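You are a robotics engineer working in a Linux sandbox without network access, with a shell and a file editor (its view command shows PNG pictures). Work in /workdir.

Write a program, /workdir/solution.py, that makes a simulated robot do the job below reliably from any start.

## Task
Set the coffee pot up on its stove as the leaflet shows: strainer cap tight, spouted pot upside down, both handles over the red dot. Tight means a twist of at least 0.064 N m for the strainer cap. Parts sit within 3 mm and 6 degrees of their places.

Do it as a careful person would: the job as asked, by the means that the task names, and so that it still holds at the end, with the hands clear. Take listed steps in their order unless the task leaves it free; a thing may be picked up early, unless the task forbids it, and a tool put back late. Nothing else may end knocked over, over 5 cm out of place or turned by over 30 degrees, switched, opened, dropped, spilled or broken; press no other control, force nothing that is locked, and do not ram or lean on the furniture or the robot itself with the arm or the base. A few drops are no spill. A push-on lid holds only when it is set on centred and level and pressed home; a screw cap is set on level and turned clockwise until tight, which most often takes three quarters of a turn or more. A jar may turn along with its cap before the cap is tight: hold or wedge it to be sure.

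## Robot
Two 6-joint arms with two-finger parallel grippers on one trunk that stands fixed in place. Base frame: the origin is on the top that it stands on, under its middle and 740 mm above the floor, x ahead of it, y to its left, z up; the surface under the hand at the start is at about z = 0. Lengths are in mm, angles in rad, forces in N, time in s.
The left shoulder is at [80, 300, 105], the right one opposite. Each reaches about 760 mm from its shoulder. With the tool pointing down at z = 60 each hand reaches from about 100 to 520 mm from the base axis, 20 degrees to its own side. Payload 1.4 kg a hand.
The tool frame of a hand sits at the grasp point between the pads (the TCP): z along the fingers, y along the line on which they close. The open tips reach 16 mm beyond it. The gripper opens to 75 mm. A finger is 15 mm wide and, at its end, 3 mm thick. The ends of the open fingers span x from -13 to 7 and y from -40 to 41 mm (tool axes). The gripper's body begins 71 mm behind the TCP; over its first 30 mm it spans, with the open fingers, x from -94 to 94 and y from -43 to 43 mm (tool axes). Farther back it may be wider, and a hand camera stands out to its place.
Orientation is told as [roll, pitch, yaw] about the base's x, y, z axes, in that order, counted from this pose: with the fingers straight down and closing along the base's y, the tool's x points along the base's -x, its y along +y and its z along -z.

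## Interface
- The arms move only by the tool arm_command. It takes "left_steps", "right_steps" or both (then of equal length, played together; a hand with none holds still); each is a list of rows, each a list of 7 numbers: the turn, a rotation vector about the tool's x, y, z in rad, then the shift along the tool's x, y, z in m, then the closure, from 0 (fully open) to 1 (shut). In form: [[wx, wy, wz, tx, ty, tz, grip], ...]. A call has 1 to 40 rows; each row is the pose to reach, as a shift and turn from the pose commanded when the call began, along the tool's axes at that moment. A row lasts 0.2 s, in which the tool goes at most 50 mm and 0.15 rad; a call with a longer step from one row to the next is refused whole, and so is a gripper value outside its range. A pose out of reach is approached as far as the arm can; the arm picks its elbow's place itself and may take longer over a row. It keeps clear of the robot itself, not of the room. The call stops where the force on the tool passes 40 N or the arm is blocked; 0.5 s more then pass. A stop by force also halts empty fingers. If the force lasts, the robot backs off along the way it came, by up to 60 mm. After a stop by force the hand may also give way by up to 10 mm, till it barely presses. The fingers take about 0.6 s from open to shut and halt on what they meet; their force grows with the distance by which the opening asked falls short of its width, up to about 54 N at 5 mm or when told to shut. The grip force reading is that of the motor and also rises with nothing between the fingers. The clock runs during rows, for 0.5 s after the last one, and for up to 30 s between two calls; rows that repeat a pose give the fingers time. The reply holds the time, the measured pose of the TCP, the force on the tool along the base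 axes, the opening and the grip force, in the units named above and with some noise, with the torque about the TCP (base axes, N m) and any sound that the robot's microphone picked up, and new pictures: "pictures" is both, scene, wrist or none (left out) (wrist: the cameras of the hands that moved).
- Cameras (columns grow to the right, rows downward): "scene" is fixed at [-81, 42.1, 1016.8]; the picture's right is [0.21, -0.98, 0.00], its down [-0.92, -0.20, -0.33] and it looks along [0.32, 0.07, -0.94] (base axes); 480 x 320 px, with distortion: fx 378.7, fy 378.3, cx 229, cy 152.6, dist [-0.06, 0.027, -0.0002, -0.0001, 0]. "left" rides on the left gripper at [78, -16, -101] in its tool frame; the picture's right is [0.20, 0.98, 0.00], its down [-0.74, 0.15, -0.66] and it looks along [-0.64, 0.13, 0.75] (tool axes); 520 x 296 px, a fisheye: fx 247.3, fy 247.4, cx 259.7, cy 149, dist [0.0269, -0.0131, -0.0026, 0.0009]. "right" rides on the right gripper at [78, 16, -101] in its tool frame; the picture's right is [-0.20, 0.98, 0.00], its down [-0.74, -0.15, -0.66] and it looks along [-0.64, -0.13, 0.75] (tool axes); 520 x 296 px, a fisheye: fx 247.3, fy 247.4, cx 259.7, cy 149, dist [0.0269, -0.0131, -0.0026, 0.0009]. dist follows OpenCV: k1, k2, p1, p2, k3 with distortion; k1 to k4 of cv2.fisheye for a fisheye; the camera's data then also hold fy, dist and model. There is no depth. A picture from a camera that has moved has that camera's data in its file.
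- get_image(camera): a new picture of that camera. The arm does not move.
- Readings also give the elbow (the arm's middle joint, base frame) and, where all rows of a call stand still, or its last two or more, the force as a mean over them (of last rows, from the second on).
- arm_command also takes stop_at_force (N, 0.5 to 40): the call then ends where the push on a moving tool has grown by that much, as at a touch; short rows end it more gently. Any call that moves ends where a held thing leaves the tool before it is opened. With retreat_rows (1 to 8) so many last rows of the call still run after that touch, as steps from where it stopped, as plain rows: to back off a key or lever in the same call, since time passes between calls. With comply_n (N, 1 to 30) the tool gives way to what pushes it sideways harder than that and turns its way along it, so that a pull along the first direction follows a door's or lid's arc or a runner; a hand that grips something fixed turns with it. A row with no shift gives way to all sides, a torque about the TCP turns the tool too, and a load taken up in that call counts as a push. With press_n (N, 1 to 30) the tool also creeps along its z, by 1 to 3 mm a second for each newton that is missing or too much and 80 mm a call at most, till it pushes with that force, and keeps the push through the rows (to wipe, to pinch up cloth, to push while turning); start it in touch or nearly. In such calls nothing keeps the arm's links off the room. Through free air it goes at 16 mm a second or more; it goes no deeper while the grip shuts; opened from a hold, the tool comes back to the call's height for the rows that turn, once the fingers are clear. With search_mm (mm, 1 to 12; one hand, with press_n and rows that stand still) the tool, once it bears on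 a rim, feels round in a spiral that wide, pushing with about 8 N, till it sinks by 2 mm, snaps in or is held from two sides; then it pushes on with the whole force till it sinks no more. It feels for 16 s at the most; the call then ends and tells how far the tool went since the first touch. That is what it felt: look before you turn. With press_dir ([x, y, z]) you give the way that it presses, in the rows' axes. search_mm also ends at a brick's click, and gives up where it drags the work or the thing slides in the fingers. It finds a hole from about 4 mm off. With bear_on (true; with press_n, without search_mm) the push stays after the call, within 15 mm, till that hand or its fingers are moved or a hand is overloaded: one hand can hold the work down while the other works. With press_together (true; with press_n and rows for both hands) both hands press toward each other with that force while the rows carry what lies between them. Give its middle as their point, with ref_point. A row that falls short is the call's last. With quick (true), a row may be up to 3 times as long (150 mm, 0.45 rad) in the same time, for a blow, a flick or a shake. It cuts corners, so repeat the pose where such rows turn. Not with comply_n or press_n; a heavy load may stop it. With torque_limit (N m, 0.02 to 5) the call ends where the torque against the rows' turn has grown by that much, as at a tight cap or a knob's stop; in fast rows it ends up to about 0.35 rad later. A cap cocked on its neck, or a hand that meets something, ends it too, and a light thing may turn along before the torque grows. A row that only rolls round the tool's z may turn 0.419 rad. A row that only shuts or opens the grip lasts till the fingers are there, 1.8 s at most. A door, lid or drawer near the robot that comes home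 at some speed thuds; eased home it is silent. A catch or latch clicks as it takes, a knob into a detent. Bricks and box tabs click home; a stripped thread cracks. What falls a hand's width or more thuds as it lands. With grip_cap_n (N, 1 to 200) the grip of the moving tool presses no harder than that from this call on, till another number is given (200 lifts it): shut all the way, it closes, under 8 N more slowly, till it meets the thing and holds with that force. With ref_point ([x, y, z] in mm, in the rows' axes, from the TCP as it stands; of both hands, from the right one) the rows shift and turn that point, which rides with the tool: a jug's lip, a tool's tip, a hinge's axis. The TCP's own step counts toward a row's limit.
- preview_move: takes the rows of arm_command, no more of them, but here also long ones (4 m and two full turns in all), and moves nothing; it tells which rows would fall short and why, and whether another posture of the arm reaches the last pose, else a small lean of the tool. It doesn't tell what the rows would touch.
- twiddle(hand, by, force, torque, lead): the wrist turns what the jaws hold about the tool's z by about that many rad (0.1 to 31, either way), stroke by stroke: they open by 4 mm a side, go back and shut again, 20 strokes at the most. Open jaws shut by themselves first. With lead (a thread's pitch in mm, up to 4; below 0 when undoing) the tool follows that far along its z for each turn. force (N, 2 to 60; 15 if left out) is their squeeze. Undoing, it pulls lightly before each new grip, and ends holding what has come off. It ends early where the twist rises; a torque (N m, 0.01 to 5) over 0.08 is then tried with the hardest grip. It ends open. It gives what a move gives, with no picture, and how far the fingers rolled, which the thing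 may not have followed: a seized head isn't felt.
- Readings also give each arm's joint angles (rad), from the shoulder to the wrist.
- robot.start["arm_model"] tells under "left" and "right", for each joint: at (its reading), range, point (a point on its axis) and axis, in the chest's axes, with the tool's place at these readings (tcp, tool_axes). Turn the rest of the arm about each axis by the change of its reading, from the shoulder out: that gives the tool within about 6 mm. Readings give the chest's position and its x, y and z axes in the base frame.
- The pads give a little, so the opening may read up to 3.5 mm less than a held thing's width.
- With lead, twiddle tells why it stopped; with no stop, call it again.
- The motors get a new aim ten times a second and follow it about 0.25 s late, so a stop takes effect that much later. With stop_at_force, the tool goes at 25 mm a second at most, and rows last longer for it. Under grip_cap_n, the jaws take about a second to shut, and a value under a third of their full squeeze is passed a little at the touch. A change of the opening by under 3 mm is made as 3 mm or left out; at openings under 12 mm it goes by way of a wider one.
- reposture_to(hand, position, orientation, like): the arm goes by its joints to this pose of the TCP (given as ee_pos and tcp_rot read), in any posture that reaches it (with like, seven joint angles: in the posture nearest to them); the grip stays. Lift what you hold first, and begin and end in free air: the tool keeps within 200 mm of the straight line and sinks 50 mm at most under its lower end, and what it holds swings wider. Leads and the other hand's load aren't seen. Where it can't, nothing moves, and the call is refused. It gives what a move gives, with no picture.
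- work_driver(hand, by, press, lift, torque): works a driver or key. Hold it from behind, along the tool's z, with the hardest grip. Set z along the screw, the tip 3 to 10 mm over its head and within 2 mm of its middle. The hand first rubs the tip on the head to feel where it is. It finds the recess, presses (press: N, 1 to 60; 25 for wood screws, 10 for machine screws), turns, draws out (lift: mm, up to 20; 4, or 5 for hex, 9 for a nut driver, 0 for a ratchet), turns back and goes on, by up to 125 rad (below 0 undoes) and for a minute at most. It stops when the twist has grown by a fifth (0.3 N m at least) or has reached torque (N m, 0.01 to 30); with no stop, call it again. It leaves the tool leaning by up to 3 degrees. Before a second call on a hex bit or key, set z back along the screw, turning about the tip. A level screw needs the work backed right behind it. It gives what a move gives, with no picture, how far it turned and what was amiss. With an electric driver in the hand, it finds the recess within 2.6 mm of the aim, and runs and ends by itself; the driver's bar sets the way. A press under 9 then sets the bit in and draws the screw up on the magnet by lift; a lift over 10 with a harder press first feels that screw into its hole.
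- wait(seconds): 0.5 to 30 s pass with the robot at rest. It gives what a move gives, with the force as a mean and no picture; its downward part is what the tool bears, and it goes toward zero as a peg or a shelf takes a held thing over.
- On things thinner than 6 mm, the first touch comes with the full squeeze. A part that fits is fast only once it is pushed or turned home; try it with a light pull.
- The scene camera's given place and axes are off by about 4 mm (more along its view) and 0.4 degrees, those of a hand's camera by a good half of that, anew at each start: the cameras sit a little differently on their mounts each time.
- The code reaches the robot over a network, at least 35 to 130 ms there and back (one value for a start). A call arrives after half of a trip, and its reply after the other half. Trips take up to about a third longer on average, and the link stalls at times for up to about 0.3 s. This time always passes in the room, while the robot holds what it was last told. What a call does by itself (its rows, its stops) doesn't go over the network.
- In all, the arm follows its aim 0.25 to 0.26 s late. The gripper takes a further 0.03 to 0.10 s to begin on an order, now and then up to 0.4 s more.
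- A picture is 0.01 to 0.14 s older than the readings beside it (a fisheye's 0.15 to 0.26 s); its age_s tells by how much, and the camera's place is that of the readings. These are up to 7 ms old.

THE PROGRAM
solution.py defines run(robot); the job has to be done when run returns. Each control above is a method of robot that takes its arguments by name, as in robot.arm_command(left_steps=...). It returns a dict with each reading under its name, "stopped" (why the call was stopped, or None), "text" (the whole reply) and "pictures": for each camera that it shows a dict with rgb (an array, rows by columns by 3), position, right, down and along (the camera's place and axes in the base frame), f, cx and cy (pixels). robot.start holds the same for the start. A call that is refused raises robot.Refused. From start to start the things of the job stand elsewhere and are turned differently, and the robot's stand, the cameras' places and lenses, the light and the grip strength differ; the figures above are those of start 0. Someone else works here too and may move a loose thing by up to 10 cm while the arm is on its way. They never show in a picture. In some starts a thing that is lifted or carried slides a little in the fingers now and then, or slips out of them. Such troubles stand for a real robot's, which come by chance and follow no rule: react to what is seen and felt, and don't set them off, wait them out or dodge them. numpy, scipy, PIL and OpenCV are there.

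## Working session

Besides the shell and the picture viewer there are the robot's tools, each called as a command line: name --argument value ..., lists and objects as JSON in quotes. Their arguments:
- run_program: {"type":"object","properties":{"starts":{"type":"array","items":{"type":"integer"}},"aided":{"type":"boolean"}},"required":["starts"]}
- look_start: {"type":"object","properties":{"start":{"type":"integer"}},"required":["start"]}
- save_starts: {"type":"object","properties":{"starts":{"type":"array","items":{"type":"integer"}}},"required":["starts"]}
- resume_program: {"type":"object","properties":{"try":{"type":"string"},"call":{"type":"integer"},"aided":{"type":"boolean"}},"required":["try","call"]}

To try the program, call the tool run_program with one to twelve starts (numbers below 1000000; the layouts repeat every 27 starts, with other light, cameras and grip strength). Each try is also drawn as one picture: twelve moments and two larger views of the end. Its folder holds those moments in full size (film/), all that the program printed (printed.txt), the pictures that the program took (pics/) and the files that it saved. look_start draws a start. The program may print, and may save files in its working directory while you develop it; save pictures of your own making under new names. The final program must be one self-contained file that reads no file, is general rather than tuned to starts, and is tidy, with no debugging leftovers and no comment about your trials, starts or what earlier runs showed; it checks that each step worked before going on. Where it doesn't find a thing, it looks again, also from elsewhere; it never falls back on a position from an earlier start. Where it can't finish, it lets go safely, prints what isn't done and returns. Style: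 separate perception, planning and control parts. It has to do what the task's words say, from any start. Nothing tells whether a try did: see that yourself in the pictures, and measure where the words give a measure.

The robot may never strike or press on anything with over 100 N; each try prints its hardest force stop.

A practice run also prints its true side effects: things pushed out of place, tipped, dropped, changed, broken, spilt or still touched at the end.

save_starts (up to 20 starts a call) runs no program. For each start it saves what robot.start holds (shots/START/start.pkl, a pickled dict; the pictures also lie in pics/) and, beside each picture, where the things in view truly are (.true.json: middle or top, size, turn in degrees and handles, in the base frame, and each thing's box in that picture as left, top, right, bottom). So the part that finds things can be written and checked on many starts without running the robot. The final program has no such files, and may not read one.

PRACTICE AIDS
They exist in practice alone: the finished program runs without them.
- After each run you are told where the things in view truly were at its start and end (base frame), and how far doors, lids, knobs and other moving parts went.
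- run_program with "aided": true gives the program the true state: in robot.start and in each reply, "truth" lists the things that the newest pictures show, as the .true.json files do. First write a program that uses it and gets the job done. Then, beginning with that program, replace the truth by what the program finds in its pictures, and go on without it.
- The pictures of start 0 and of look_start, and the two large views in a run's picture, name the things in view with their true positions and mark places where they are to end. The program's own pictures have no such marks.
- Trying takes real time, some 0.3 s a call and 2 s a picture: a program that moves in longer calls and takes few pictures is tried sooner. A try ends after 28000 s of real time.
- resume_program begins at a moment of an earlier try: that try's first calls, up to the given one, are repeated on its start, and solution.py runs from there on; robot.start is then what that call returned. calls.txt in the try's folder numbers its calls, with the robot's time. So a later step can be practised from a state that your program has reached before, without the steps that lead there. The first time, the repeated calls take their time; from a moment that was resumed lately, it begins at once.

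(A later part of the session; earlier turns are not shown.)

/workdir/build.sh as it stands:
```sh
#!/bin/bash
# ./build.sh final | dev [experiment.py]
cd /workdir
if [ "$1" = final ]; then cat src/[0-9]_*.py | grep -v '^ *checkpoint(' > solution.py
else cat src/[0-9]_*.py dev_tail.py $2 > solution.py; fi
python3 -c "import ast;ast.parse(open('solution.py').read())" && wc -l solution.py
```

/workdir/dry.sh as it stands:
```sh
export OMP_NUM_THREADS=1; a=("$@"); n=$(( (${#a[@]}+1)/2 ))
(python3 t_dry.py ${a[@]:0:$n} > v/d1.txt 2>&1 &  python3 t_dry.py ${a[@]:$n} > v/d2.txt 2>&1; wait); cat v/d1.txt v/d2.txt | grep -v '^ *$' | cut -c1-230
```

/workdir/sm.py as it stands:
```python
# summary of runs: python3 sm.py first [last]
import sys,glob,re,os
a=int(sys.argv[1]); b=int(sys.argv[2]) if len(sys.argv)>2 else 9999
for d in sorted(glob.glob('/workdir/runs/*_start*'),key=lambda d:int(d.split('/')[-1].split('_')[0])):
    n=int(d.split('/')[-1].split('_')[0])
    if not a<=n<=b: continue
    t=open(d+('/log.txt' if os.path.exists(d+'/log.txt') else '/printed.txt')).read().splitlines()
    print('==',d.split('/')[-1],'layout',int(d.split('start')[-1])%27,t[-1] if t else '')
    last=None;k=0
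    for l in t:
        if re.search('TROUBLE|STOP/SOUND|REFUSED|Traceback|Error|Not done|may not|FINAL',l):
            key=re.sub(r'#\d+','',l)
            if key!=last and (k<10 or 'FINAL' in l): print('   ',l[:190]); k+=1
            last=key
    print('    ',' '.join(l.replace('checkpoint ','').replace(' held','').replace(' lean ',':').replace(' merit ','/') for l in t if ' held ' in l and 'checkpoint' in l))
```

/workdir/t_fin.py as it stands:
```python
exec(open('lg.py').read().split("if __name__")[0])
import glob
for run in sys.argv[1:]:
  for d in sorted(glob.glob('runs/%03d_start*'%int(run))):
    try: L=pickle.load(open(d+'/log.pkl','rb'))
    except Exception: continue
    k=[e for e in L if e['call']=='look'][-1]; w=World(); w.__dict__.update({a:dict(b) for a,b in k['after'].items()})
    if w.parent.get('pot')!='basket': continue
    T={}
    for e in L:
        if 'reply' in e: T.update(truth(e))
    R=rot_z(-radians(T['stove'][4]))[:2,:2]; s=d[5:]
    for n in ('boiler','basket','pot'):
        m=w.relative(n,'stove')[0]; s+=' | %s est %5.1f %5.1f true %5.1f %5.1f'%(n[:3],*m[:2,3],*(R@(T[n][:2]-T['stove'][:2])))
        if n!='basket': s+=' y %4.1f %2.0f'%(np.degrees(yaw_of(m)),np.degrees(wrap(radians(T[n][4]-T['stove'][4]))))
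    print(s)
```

View /workdir/v/a.png

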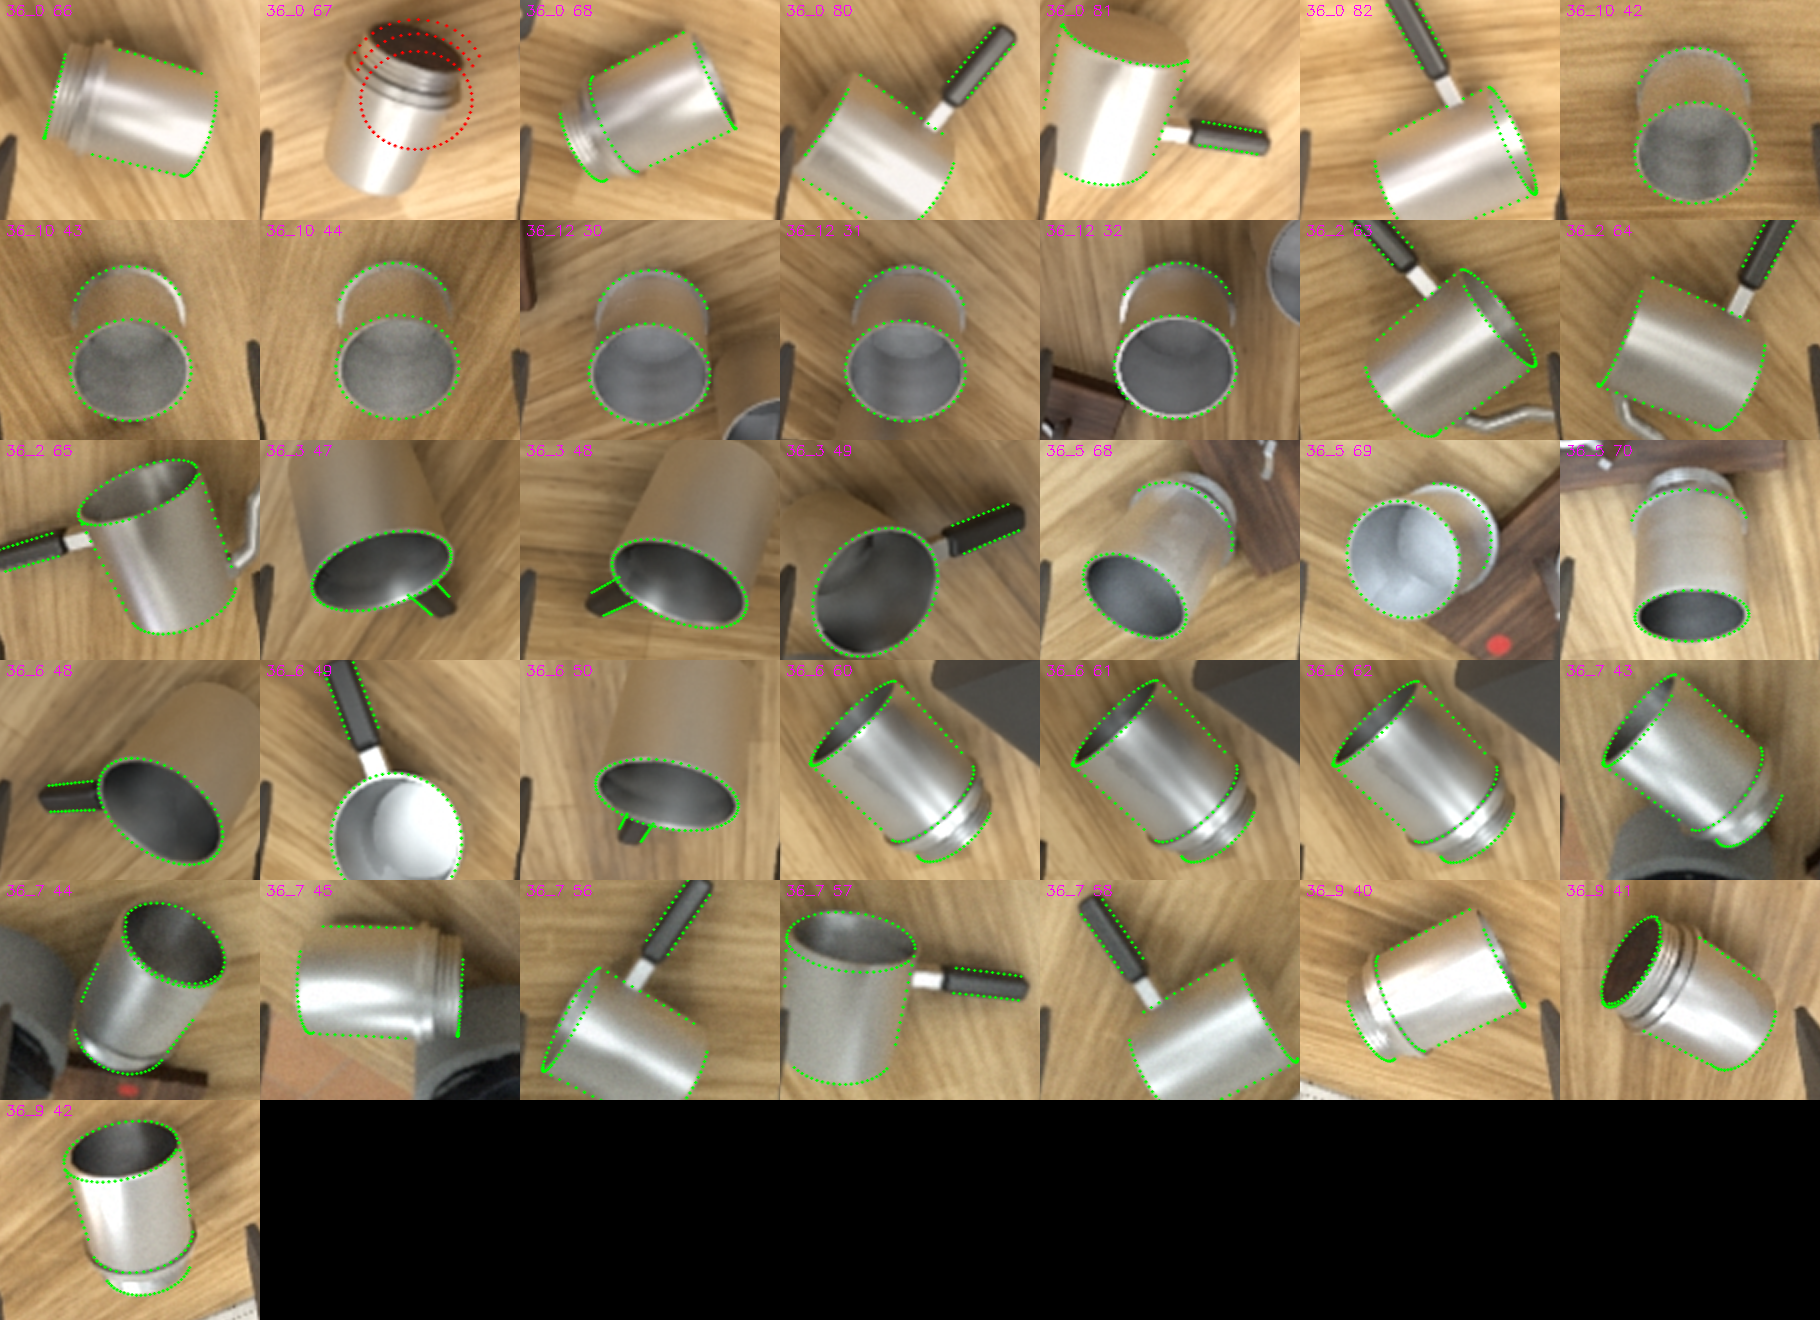

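```bash
cd /workdir && time ./dry.sh 0 4 104 7 2>&1 | tail -8 | cut -c1-200; ./build.sh dev
```

```text
 0 st(211,  46) 16s  bur:r0.38/34 boi:l0.12/32 bas:l0.38/30 {0.8s} cap:l0.25/32 {1.1s} [screw l l0.25 15] pot:l-0.30/24 
    route left m12 [ -0.89 437.32  71.14   1.89  -0.3 ] c15 (solid 18/25 at [ 60. 300.  55.] ball 2: 39) -> [ -1.04 293.49 209.14  -2.15  -0.3 ] c17 (solid 18/25 at [ 60. 300.  55.] ball 2: 51)
 {0.9s} 
    route left m25 [ -1.04 293.49 209.    -2.15  -0.3 ] c17 (solid 13/28 at [211.  47. 149.] ball 28: 17) -> [ -0.88 218.9  217.84  -0.55   0.6 ] c42 (solid 21/28 at [ 60. 300.  55.] ball 2: 42)
 4 st(122,-119) 16s  bur:l0.38/34 boi:l0.25/31 bas:l0.38/28 cap:l0.38/30 [screw r l0.25 13] pot:r0.38/22
104 st(122,-119) 16s  bur:l0.38/34 boi:l0.25/30 bas:l0.38/28 cap:l0.38/30 [screw r l0.12 13] pot:r0.38/23
 7 st(178, -13) 9s  bur:r0.38/34 boi:l0.12/34 bas:r0.38/30 cap:l0.25/32 [screw l l0.25 15] pot:r0.25/27
2862 solution.py
real	0m32.652s
user	0m57.121s
sys	0m0.109s
```

run_program --starts '[69,70,71,72,73,74,75,76,77,78,79,80]' --aided true

```text
start 69: the program ran to its end; ended at 605 s after 237 calls; force stops 0; side effects: none; picture: runs/042_start69/film.png
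truly, at the start (base frame, mm): spirit stove middle [240.0, 9.0, 34.0], turned 2.0 degrees; brass burner middle [294.0, -153.0, 12.0], turned 13.0 degrees; water boiler middle [251.0, 296.0, 30.0], turned 124.0 degrees; coffee basket middle [466.0, 351.0, 34.0], turned -77.0 degrees; spouted pot middle [386.0, -31.0, 30.0], turned 109.0 degrees; strainer cap middle [383.0, 176.0, 6.0], turned 106.0 degrees; leaflet middle [591.0, 26.0, 133.0], turned -79.0 degrees
truly, at the end (base frame, mm): spirit stove middle [240.0, 9.0, 34.0], turned 2.0 degrees; brass burner middle [218.0, 8.0, 28.0], turned 116.0 degrees; water boiler middle [248.0, 9.0, 86.0], turned 0.0 degrees; coffee basket middle [218.0, 10.0, 100.0], turned -166.0 degrees; spouted pot middle [232.0, 10.0, 149.0], turned 2.0 degrees
END [] 0 troubles

start 70: the program ran to its end; ended at 724 s after 263 calls; force stops 0; side effects: none; picture: runs/042_start70/film.png
truly, at the start (base frame, mm): spirit stove middle [193.0, -153.0, 34.0], turned 102.0 degrees; brass burner middle [408.0, 234.0, 12.0], turned -114.0 degrees; water boiler middle [213.0, 198.0, 30.0], turned -136.0 degrees; coffee basket middle [434.0, 442.0, 34.0], turned 8.0 degrees; spouted pot middle [332.0, -21.0, 30.0], turned -114.0 degrees; strainer cap middle [418.0, 127.0, 6.0], turned 141.0 degrees; leaflet middle [632.0, 165.0, 133.0], turned -78.0 degrees
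truly, at the end (base frame, mm): spirit stove middle [192.0, -153.0, 34.0], turned 102.0 degrees; brass burner middle [197.0, -175.0, 28.0], turned 161.0 degrees; water boiler middle [190.0, -145.0, 86.0], turned 102.0 degrees; coffee basket middle [196.0, -174.0, 100.0], turned -80.0 degrees; spouted pot middle [192.0, -160.0, 149.0], turned 102.0 degrees
END [] 1 troubles

start 71: the program ran to its end; ended at 797 s after 310 calls; force stops 0; side effects: none; picture: runs/042_start71/film.png
truly, at the start (base frame, mm): spirit stove middle [331.0, 57.0, 34.0], turned 171.0 degrees; brass burner middle [119.0, -188.0, 12.0], turned 104.0 degrees; water boiler middle [235.0, 203.0, 30.0], turned 127.0 degrees; coffee basket middle [259.0, 380.0, 34.0], turned -43.0 degrees; spouted pot middle [247.0, -133.0, 30.0], turned 51.0 degrees; strainer cap middle [175.0, 48.0, 6.0], turned -121.0 degrees; leaflet middle [587.0, 61.0, 133.0], turned -97.0 degrees
truly, at the end (base frame, mm): spirit stove middle [331.0, 57.0, 34.0], turned 170.0 degrees; brass burner middle [352.0, 53.0, 28.0], turned -118.0 degrees; water boiler middle [323.0, 59.0, 86.0], turned 170.0 degrees; coffee basket middle [352.0, 55.0, 100.0], turned -93.0 degrees; spouted pot middle [338.0, 57.0, 149.0], turned 171.0 degrees
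END [] 2 troubles

start 72: the program ran to its end; ended at 639 s after 237 calls; force stops 0; side effects: none; picture: runs/042_start72/film.png
truly, at the start (base frame, mm): spirit stove middle [206.0, 52.0, 34.0], turned 69.0 degrees; brass burner middle [293.0, -137.0, 12.0], turned -128.0 degrees; water boiler middle [256.0, 430.0, 30.0], turned -142.0 degrees; coffee basket middle [419.0, 414.0, 34.0], turned 107.0 degrees; spouted pot middle [367.0, -292.0, 30.0], turned 3.0 degrees; strainer cap middle [129.0, 200.0, 6.0], turned 108.0 degrees; leaflet middle [624.0, 87.0, 133.0], turned -106.0 degrees
truly, at the end (base frame, mm): spirit stove middle [207.0, 52.0, 34.0], turned 68.0 degrees; brass burner middle [198.0, 32.0, 28.0], turned -50.0 degrees; water boiler middle [212.0, 60.0, 86.0], turned 66.0 degrees; coffee basket middle [200.0, 33.0, 100.0], turned 31.0 degrees; spouted pot middle [205.0, 47.0, 149.0], turned 68.0 degrees
END [] 0 troubles

start 73: the program ran to its end; ended at 606 s after 237 calls; force stops 0; side effects: none; picture: runs/042_start73/film.png
truly, at the start (base frame, mm): spirit stove middle [180.0, 6.0, 34.0], turned 132.0 degrees; brass burner middle [357.0, -44.0, 12.0], turned -1.0 degrees; water boiler middle [353.0, 99.0, 30.0], turned 19.0 degrees; coffee basket middle [358.0, 337.0, 34.0], turned 75.0 degrees; spouted pot middle [293.0, -202.0, 30.0], turned -39.0 degrees; strainer cap middle [219.0, 181.0, 6.0], turned -58.0 degrees; leaflet middle [574.0, 17.0, 133.0], turned -81.0 degrees
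truly, at the end (base frame, mm): spirit stove middle [180.0, 6.0, 34.0], turned 132.0 degrees; brass burner middle [195.0, -10.0, 28.0], turned -49.0 degrees; water boiler middle [174.0, 12.0, 86.0], turned 132.0 degrees; coffee basket middle [194.0, -10.0, 100.0], turned -15.0 degrees; spouted pot middle [183.0, 1.0, 149.0], turned 132.0 degrees; strainer cap middle [194.0, -10.0, 130.0], turned -156.0 degrees
END [] 0 troubles

start 74: the program ran to its end; ended at 631 s after 244 calls; force stops 0; side effects: none; picture: runs/042_start74/film.png
truly, at the start (base frame, mm): spirit stove middle [193.0, 91.0, 34.0], turned -160.0 degrees; brass burner middle [316.0, -103.0, 12.0], turned 171.0 degrees; water boiler middle [220.0, 241.0, 30.0], turned -42.0 degrees; coffee basket middle [344.0, 112.0, 34.0], turned 43.0 degrees; spouted pot middle [177.0, -90.0, 30.0], turned 71.0 degrees; strainer cap middle [400.0, 321.0, 6.0], turned 112.0 degrees; leaflet middle [572.0, -31.0, 133.0], turned -77.0 degrees
truly, at the end (base frame, mm): spirit stove middle [193.0, 91.0, 34.0], turned -161.0 degrees; brass burner middle [213.0, 99.0, 28.0], turned -109.0 degrees; water boiler middle [185.0, 88.0, 86.0], turned -160.0 degrees; coffee basket middle [213.0, 98.0, 100.0], turned -35.0 degrees; spouted pot middle [200.0, 93.0, 149.0], turned -160.0 degrees
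END [] 0 troubles

start 75: the program ran to its end; ended at 617 s after 238 calls; force stops 0; side effects: none; picture: runs/042_start75/film.png
truly, at the start (base frame, mm): spirit stove middle [174.0, 70.0, 34.0], turned 7.0 degrees; brass burner middle [308.0, 139.0, 12.0], turned 14.0 degrees; water boiler middle [420.0, 357.0, 30.0], turned -6.0 degrees; coffee basket middle [307.0, 222.0, 34.0], turned -133.0 degrees; spouted pot middle [365.0, -109.0, 30.0], turned 96.0 degrees; strainer cap middle [155.0, 299.0, 6.0], turned 63.0 degrees; leaflet middle [580.0, 65.0, 133.0], turned -98.0 degrees
truly, at the end (base frame, mm): spirit stove middle [174.0, 70.0, 34.0], turned 7.0 degrees; brass burner middle [152.0, 68.0, 28.0], turned 1.0 degrees; water boiler middle [182.0, 72.0, 86.0], turned 6.0 degrees; coffee basket middle [152.0, 69.0, 100.0], turned 136.0 degrees; spouted pot middle [166.0, 70.0, 149.0], turned 6.0 degrees
END [] 0 troubles

start 76: the program ran to its end; ended at 618 s after 238 calls; force stops 0; side effects: none; picture: runs/042_start76/film.png
truly, at the start (base frame, mm): spirit stove middle [283.0, 166.0, 34.0], turned -79.0 degrees; brass burner middle [356.0, 358.0, 12.0], turned 90.0 degrees; water boiler middle [407.0, 488.0, 30.0], turned -42.0 degrees; coffee basket middle [576.0, 269.0, 34.0], turned 84.0 degrees; spouted pot middle [166.0, 41.0, 30.0], turned 96.0 degrees; strainer cap middle [444.0, 205.0, 6.0], turned 29.0 degrees; leaflet middle [546.0, -90.0, 133.0], turned -140.0 degrees
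truly, at the end (base frame, mm): spirit stove middle [283.0, 166.0, 34.0], turned -79.0 degrees; brass burner middle [279.0, 188.0, 28.0], turned 11.0 degrees; water boiler middle [284.0, 158.0, 86.0], turned -78.0 degrees; coffee basket middle [278.0, 188.0, 100.0], turned 42.0 degrees; spouted pot middle [281.0, 174.0, 149.0], turned -78.0 degrees
END [] 0 troubles

start 77: the program ran to its end; ended at 737 s after 277 calls; force stops 0; side effects: none; picture: runs/042_start77/film.png
truly, at the start (base frame, mm): spirit stove middle [265.0, -71.0, 34.0], turned 160.0 degrees; brass burner middle [393.0, -172.0, 12.0], turned 92.0 degrees; water boiler middle [261.0, 246.0, 30.0], turned 58.0 degrees; coffee basket middle [152.0, 78.0, 34.0], turned 176.0 degrees; spouted pot middle [206.0, -217.0, 30.0], turned 15.0 degrees; strainer cap middle [288.0, 395.0, 6.0], turned -48.0 degrees; leaflet middle [529.0, 119.0, 133.0], turned -97.0 degrees
truly, at the end (base frame, mm): spirit stove middle [265.0, -71.0, 34.0], turned 160.0 degrees; water boiler middle [257.0, -68.0, 86.0], turned 160.0 degrees; spouted pot middle [270.0, -74.0, 149.0], turned 160.0 degrees; leaflet middle [529.0, 119.0, 133.0], turned -97.0 degrees
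END [] 1 troubles

start 78: the program ran to its end; ended at 669 s after 261 calls; force stops 0; side effects: none; picture: runs/042_start78/film.png
truly, at the start (base frame, mm): spirit stove middle [248.0, 26.0, 34.0], turned -15.0 degrees; brass burner middle [408.0, -47.0, 12.0], turned 136.0 degrees; water boiler middle [320.0, 370.0, 30.0], turned 83.0 degrees; coffee basket middle [306.0, 169.0, 34.0], turned -101.0 degrees; spouted pot middle [175.0, -185.0, 30.0], turned 31.0 degrees; strainer cap middle [447.0, 203.0, 6.0], turned 93.0 degrees; leaflet middle [580.0, -69.0, 133.0], turned -89.0 degrees
truly, at the end (base frame, mm): spirit stove middle [249.0, 26.0, 34.0], turned -15.0 degrees; brass burner middle [227.0, 32.0, 28.0], turned 122.0 degrees; water boiler middle [255.0, 24.0, 86.0], turned -16.0 degrees; coffee basket middle [226.0, 32.0, 100.0], turned -163.0 degrees; spouted pot middle [241.0, 28.0, 149.0], turned -15.0 degrees
END [] 1 troubles

start 79: the program ran to its end; ended at 732 s after 282 calls; force stops 0; side effects: none; picture: runs/042_start79/film.png
truly, at the start (base frame, mm): spirit stove middle [218.0, 178.0, 34.0], turned -176.0 degrees; brass burner middle [77.0, 84.0, 12.0], turned -173.0 degrees; water boiler middle [382.0, 74.0, 30.0], turned -37.0 degrees; coffee basket middle [326.0, 417.0, 34.0], turned 11.0 degrees; spouted pot middle [325.0, -93.0, 30.0], turned 113.0 degrees; strainer cap middle [300.0, 552.0, 6.0], turned -79.0 degrees; leaflet middle [571.0, 21.0, 133.0], turned -87.0 degrees
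truly, at the end (base frame, mm): spirit stove middle [218.0, 177.0, 34.0], turned -177.0 degrees; water boiler middle [209.0, 175.0, 86.0], turned -175.0 degrees; coffee basket middle [239.0, 178.0, 100.0], turned -32.0 degrees; spouted pot middle [267.0, -91.0, 25.0], turned 98.0 degrees; strainer cap middle [239.0, 178.0, 130.0], turned -125.0 degrees
END ['every part upright'] 10 troubles

start 80: the program ran to its end; ended at 761 s after 275 calls; force stops 0; side effects: none; picture: runs/042_start80/film.png
truly, at the start (base frame, mm): spirit stove middle [181.0, 5.0, 34.0], turned -157.0 degrees; brass burner middle [338.0, -4.0, 12.0], turned 36.0 degrees; water boiler middle [262.0, 167.0, 30.0], turned 33.0 degrees; coffee basket middle [308.0, -159.0, 34.0], turned 118.0 degrees; spouted pot middle [217.0, -384.0, 30.0], turned 78.0 degrees; strainer cap middle [299.0, 330.0, 6.0], turned 154.0 degrees; leaflet middle [554.0, -151.0, 133.0], turned -79.0 degrees
truly, at the end (base frame, mm): spirit stove middle [182.0, 5.0, 34.0], turned -157.0 degrees; brass burner middle [201.0, 13.0, 28.0], turned 119.0 degrees; water boiler middle [174.0, 2.0, 86.0], turned -159.0 degrees; coffee basket middle [202.0, 13.0, 100.0], turned 171.0 degrees; spouted pot middle [189.0, 8.0, 149.0], turned -157.0 degrees; leaflet middle [554.0, -151.0, 133.0], turned -79.0 degrees
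END [] 2 troubles
```

```bash
cd /workdir; cp -r src src_042; python3 sm.py 42 | cut -c1-250; python3 t_fin.py 42 | cut -c1-200
```

```text
== 042_start80 layout 26 END []
    #55 STOP/SOUND stopped in row 6 (left hand): the held thing left the tool; the commanded pose is now the measured one [] hover<put_on<bring
    #55 TROUBLE ('the left arm was stopped: stopped in row 6 (left hand): the held thing left the tool; the commanded pose is now the measured one',) play<follow<_follow<travel<hover<put_on
    #123 TROUBLE ('the cap has been moved',) watch<check<reach_for<take<bring<place
    FINAL bur 0.9/16/y-0/t0 boi 0.7/56/y-2/t0 bas 0.5/66/y-0/t0 cap 0.5/124/y-0/t0 pot 0.6/119/y0/t0 calls 274
     #32 burner right:0.38/34 #54 boiler left:0.12/33 #71 boiler right:1.00/30 #90 boiler left:0.00/38 #107 basket right:0.38/30 #133 cap left:0.25/38 #259 pot right:0.38/30
== 042_start79 layout 25 END ['every part upright']
    #39 STOP/SOUND stopped in row 5 (left hand): the held thing left the tool; the commanded pose is now the measured one [] hover<put_on<bring
    #39 TROUBLE ('the left arm was stopped: stopped in row 5 (left hand): the held thing left the tool; the commanded pose is now the measured one',) play<follow<_follow<travel<hover<put_on
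    #273 STOP/SOUND stopped in row 6 (left hand): the held thing left the tool; the commanded pose is now the measured one [] hover<put_on<bring
    #273 TROUBLE ('the left arm was stopped: stopped in row 6 (left hand): the held thing left the tool; the commanded pose is now the measured one',) play<follow<_follow<travel<hover<put_on
    #280 TROUBLE ('no hand can move the pot to where it has to go',) plan_transfer<stand_aside<right_toppled<work<run<run
    Not done: every part upright; the pot on top; the pot's handle over the dot
    FINAL bur 1.0/16/y0/t0 boi 0.8/56/y2/t0 bas 0.5/66/y0/t0 cap 0.5/124/y0/t0 pot 285.0/-20/y-85/t90 calls 281
     #38 burner left:0.52/29 #56 burner left:0.38/36 #77 boiler left:0.12/25 #93 boiler left:0.12/33 #107 basket left:0.38/29 #127 cap left:0.25/31 #272 pot left:0.38/29
== 042_start69 layout 15 END []
    FINAL bur 0.6/16/y0/t0 boi 0.9/56/y-2/t0 bas 1.8/66/y-0/t0 cap 1.8/124/y0/t0 pot 1.6/119/y0/t0 calls 236
     #35 burner left:0.38/34 #56 boiler left:0.12/32 #75 basket left:0.38/30 #98 cap left:0.25/32 #209 pot right:0.25/31 #223 pot left:0.38/29
== 042_start73 layout 19 END []
    FINAL bur 0.6/16/y0/t0 boi 0.4/56/y0/t0 bas 0.4/66/y-0/t0 cap 0.4/124/y0/t0 pot 1.7/119/y0/t0 calls 236
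     #32 burner left:0.38/34 #54 boiler left:0.12/33 #70 basket left:0.38/30 #88 cap left:0.25/32 #221 pot right:0.25/29
== 042_start78 layout 24 END []
    #33 STOP/SOUND stopped in row 5 (left hand): the held thing left the tool; the commanded pose is now the measured one [] hover<put_on<bring
    #33 TROUBLE ('the left arm was stopped: stopped in row 5 (left hand): the held thing left the tool; the commanded pose is now the measured one',) play<follow<_follow<travel<hover<put_on
    FINAL bur 1.3/16/y0/t0 boi 2.2/56/y-1/t0 bas 2.3/66/y-0/t0 cap 2.3/124/y0/t0 pot 1.3/119/y0/t0 calls 260
     #32 burner left:0.38/34 #47 burner right:0.38/39 #72 boiler left:0.25/32 #87 basket left:0.38/30 #106 cap left:0.25/32 #230 pot right:0.12/32 #246 pot left:0.38/30
== 042_start75 layout 21 END []
    FINAL bur 0.9/16/y-0/t0 boi 1.6/56/y-1/t0 bas 1.7/66/y0/t0 cap 1.7/124/y-0/t0 pot 1.5/119/y-1/t0 calls 237
     #33 burner left:0.38/34 #58 boiler left:0.12/34 #72 basket left:0.25/31 #94 cap left:-0.30/21 #109 cap left:0.12/33 #221 pot right:0.52/24
== 042_start74 layout 20 END []
    FINAL bur 1.1/16/y0/t0 boi 0.3/56/y1/t0 bas 0.3/66/y0/t0 cap 0.3/124/y-0/t0 pot 0.3/119/y1/t0 calls 243
     #31 burner right:0.38/34 #54 boiler left:-0.15/24 #72 basket left:0.25/31 #91 cap left:0.12/33 #229 pot left:0.25/28
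== 042_start72 layout 18 END []
    FINAL bur 0.9/16/y-0/t0 boi 1.0/56/y-2/t0 bas 1.4/66/y-0/t0 cap 1.4/124/y0/t0 pot 1.6/119/y0/t0 calls 236
     #33 burner left:0.38/34 #55 boiler left:0.12/33 #71 basket left:0.38/30 #91 cap left:-0.15/26 #108 cap left:0.25/32 #220 pot right:0.38/30
== 042_start77 layout 23 END []
    #226 STOP/SOUND stopped in row 12 (right hand): the held thing left the tool; the commanded pose is now the measured one [] put_down<bring<place
    #226 TROUBLE ('the right arm was stopped: stopped in row 12 (right hand): the held thing left the tool; the commanded pose is now the measured one',) play<follow<_follow<travel<put_down<brin
    FINAL bur 0.7/16/y-0/t0 boi 0.1/56/y0/t0 bas 0.7/66/y-0/t0 cap 0.7/124/y0/t0 pot 1.7/119/y0/t0 calls 276
     #33 burner right:0.38/34 #54 boiler left:0.25/29 #72 basket right:0.38/30 #97 cap left:0.38/30 #225 pot right:-0.15/25 #245 pot left:0.25/29 #263 pot right:0.25/34
== 042_start70 layout 16 END []
    #28 TROUBLE ('the burner is not where it was',) __init__<check<reach_for<take<bring<place
    FINAL bur 1.1/16/y0/t0 boi 0.4/56/y0/t0 bas 0.5/66/y0/t0 cap 0.5/124/y-0/t0 pot 1.5/119/y0/t0 calls 262
     #38 burner left:0.38/36 #57 boiler left:0.38/30 #88 basket left:0.52/28 #109 cap left:0.52/28 #232 pot left:0.12/32 #249 pot right:0.25/29
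== 042_start76 layout 22 END []
    FINAL bur 0.9/16/y0/t0 boi 1.2/56/y1/t0 bas 1.3/66/y0/t0 cap 1.3/124/y0/t0 pot 1.4/119/y1/t0 calls 237
     #32 burner left:0.38/34 #54 boiler left:0.12/32 #71 basket left:0.38/30 #90 cap left:0.25/32 #210 pot left:0.12/32 #225 pot left:0.25/30
== 042_start71 layout 17 END []
    #28 TROUBLE ('the left arm was stopped: out of reach',) play<follow<_follow<go<reach_for<take
    #95 TROUBLE ('the burner does not go onto its seat',) seat<put_on<bring<place<work<run
    FINAL bur 0.3/16/y0/t0 boi 0.6/56/y0/t0 bas 1.7/66/y0/t0 cap 1.7/124/y0/t0 pot 1.5/119/y1/t0 calls 309
     #39 burner left:0.52/31 #113 burner right:0.38/44 #135 boiler left:0.12/33 #150 basket left:0.38/30 #168 cap left:0.25/32 #294 pot left:0.52/28
042_start69 | boi est   0.3   1.1 true  -0.5   0.8 y -1.1 -2 | bas est   0.0   1.3 true  -0.5   1.8 | pot est  -0.1   1.4 true  -1.0   1.3 y  0.4  0
042_start70 | boi est   0.3   0.8 true  -0.3   0.3 y -0.1  0 | bas est   0.5   1.3 true   0.1   0.5 | pot est   1.2   1.4 true   0.2   1.5 y -0.0  0
042_start71 | boi est  -0.1  -1.1 true  -0.3  -0.6 y -0.7  0 | bas est  -0.1  -1.1 true   0.5  -1.7 | pot est  -0.5  -1.1 true   0.1  -1.5 y  0.4  1
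042_start72 | boi est   1.1  -0.3 true   0.8  -0.6 y -2.3 -2 | bas est   1.2  -0.3 true   1.3  -0.6 | pot est   1.6  -0.1 true   1.6  -0.0 y -0.3  0
042_start73 | boi est   0.4   0.6 true  -0.0   0.4 y -0.1  0 | bas est   0.4   0.5 true   0.2   0.3 | pot est   0.6   1.0 true   1.3   1.1 y -0.4  0
042_start74 | boi est  -0.3   0.6 true   0.0  -0.3 y  0.2  1 | bas est   0.1   0.7 true   0.3  -0.1 | pot est   0.0   1.4 true  -0.3   0.1 y -0.1  1
042_start75 | boi est   0.1   1.3 true  -0.3   1.5 y -0.2 -1 | bas est   0.1   1.6 true  -0.5   1.7 | pot est  -0.2   1.0 true  -0.9   1.2 y -0.1 -1
042_start76 | boi est   0.3  -0.4 true  -0.5  -1.1 y  0.2  1 | bas est   0.4  -0.1 true  -1.0  -0.7 | pot est  -0.1  -0.1 true  -1.2  -0.7 y  0.1  1
042_start77 | boi est   0.3   0.8 true   0.0  -0.1 y  0.0  0 | bas est   0.4   1.0 true  -0.0   0.7 | pot est   0.4   1.4 true   1.3   1.1 y -0.0  0
042_start78 | boi est  -0.8   0.1 true  -2.2   0.1 y -0.3 -1 | bas est  -1.0  -0.1 true  -2.3  -0.2 | pot est  -0.5  -0.1 true  -1.2  -0.1 y  0.4  0
042_start80 | boi est  -0.4   0.5 true   0.1   0.7 y -2.3 -2 | bas est  -0.4   0.1 true  -0.0   0.5 | pot est  -0.5   0.2 true  -0.6  -0.0 y  0.1  0
```

View /workdir/runs/042_start79/film.png

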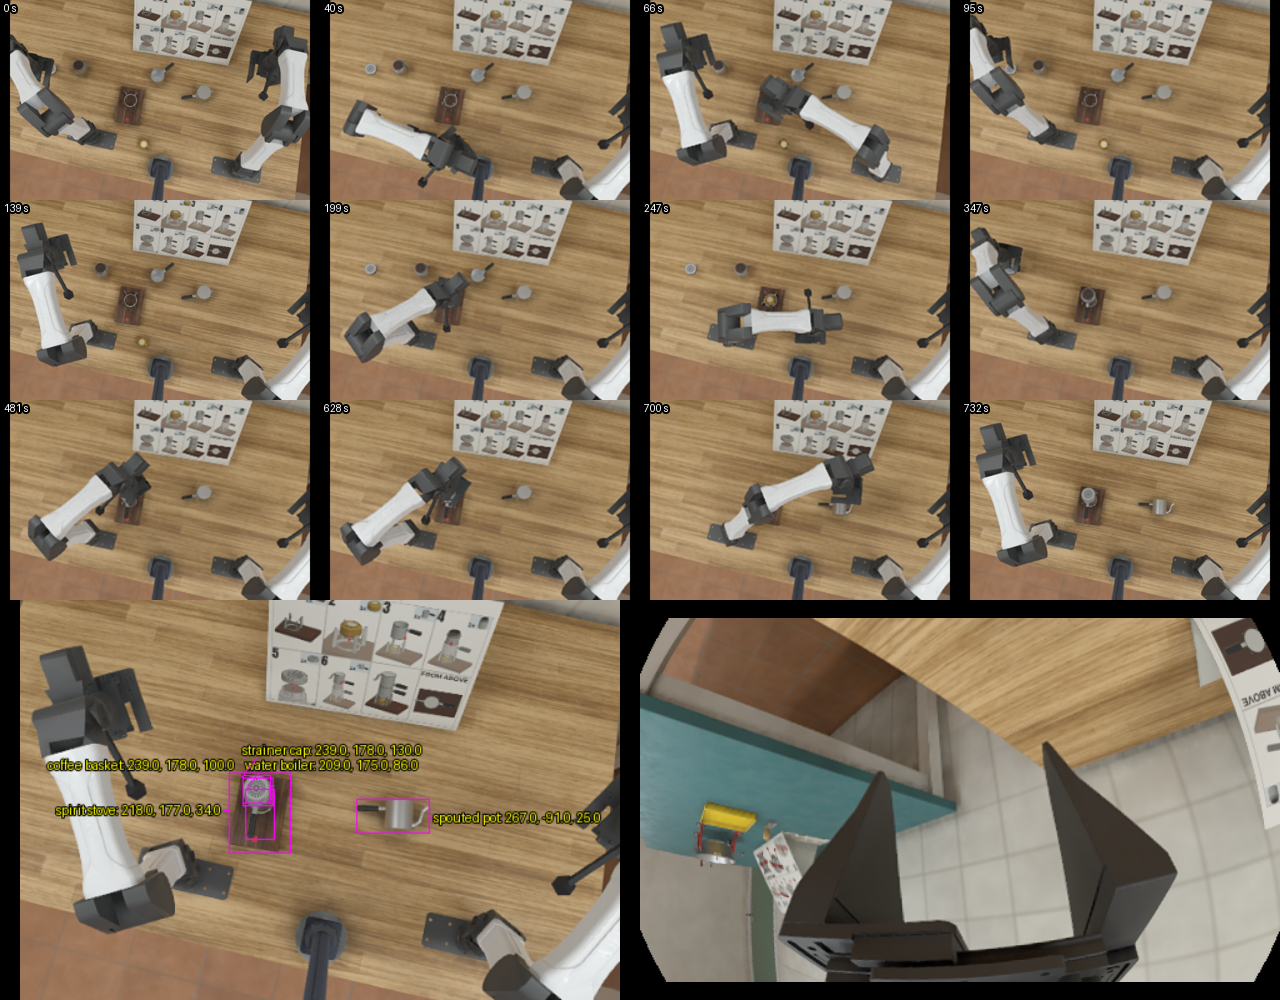

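```bash
cd /workdir && cat t_drops.py | head -20; python3 t_drops.py 2>&1 | tail -45 | cut -c1-150
```

```text
import glob,re,os
from collections import Counter
C=Counter(); H=Counter()
for d in sorted(glob.glob('runs/0[2-9][0-9]_start*')):
    f=d+'/log.txt' if os.path.exists(d+'/log.txt') else d+'/printed.txt'
    if not os.path.exists(f): continue
    src=open(d+'/solution.py').read()
    if 'def experiment' in src: continue
    last=None
    for l in open(f):
        m=re.search(r'(?:grip|lift) [lr] (\w+)',l)
        if m: last=m.group(1)
        m=re.search(r'checkpoint (\w+) held',l)
        if m: H[m.group(1)]+=1
        if 'STOP/SOUND' in l and 'left the tool' in l:
            print(d[5:],l.split()[0],last,'thud' if 'thud' in l else '',l.strip().split()[-1],re.search(r'row (\d+)',l).group(1)); C[last]+=1
        if 'Setback' in l and ('slid' in l or 'no longer in' in l): print(d[5:],l.strip())
print(C,H)
021_start1 #26 burner  lift<bring<place 8
026_start5 #60 basket  lift<bring<place 8
026_start5 #210 pot  put_down<bring<place 6
029_start11 #63 basket thud put_on<bring<place 18
031_start19 Setback: the basket has slid in the fingers
031_start22 #212 pot  hover<put_on<bring 6
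032_start27 Setback: the basket has slid in the fingers
032_start28 #62 basket  hover<put_on<bring 6
039_start39 #197 pot  hover<put_on<bring 6
039_start40 #70 boiler  hover<put_on<bring 6
039_start40 Setback: the boiler has slid in the fingers
039_start51 #88 boiler  hover<put_on<bring 6
039_start52 #34 burner  hover<put_on<bring 5
039_start56 #76 boiler  grip<take<bring 4
039_start57 #53 boiler  hover<put_on<bring 6
040_start62 #42 burner thud hover<put_on<bring 11
040_start68 #73 boiler  grip<take<bring 4
042_start77 #226 pot  put_down<bring<place 12
042_start78 #33 burner  hover<put_on<bring 5
042_start79 #39 burner  hover<put_on<bring 5
042_start79 #273 pot  hover<put_on<bring 6
042_start80 #55 boiler  hover<put_on<bring 6
Counter({'boiler': 6, 'burner': 5, 'pot': 5, 'basket': 3}) Counter({'pot': 106, 'boiler': 97, 'burner': 93, 'cap': 90, 'basket': 82})
```

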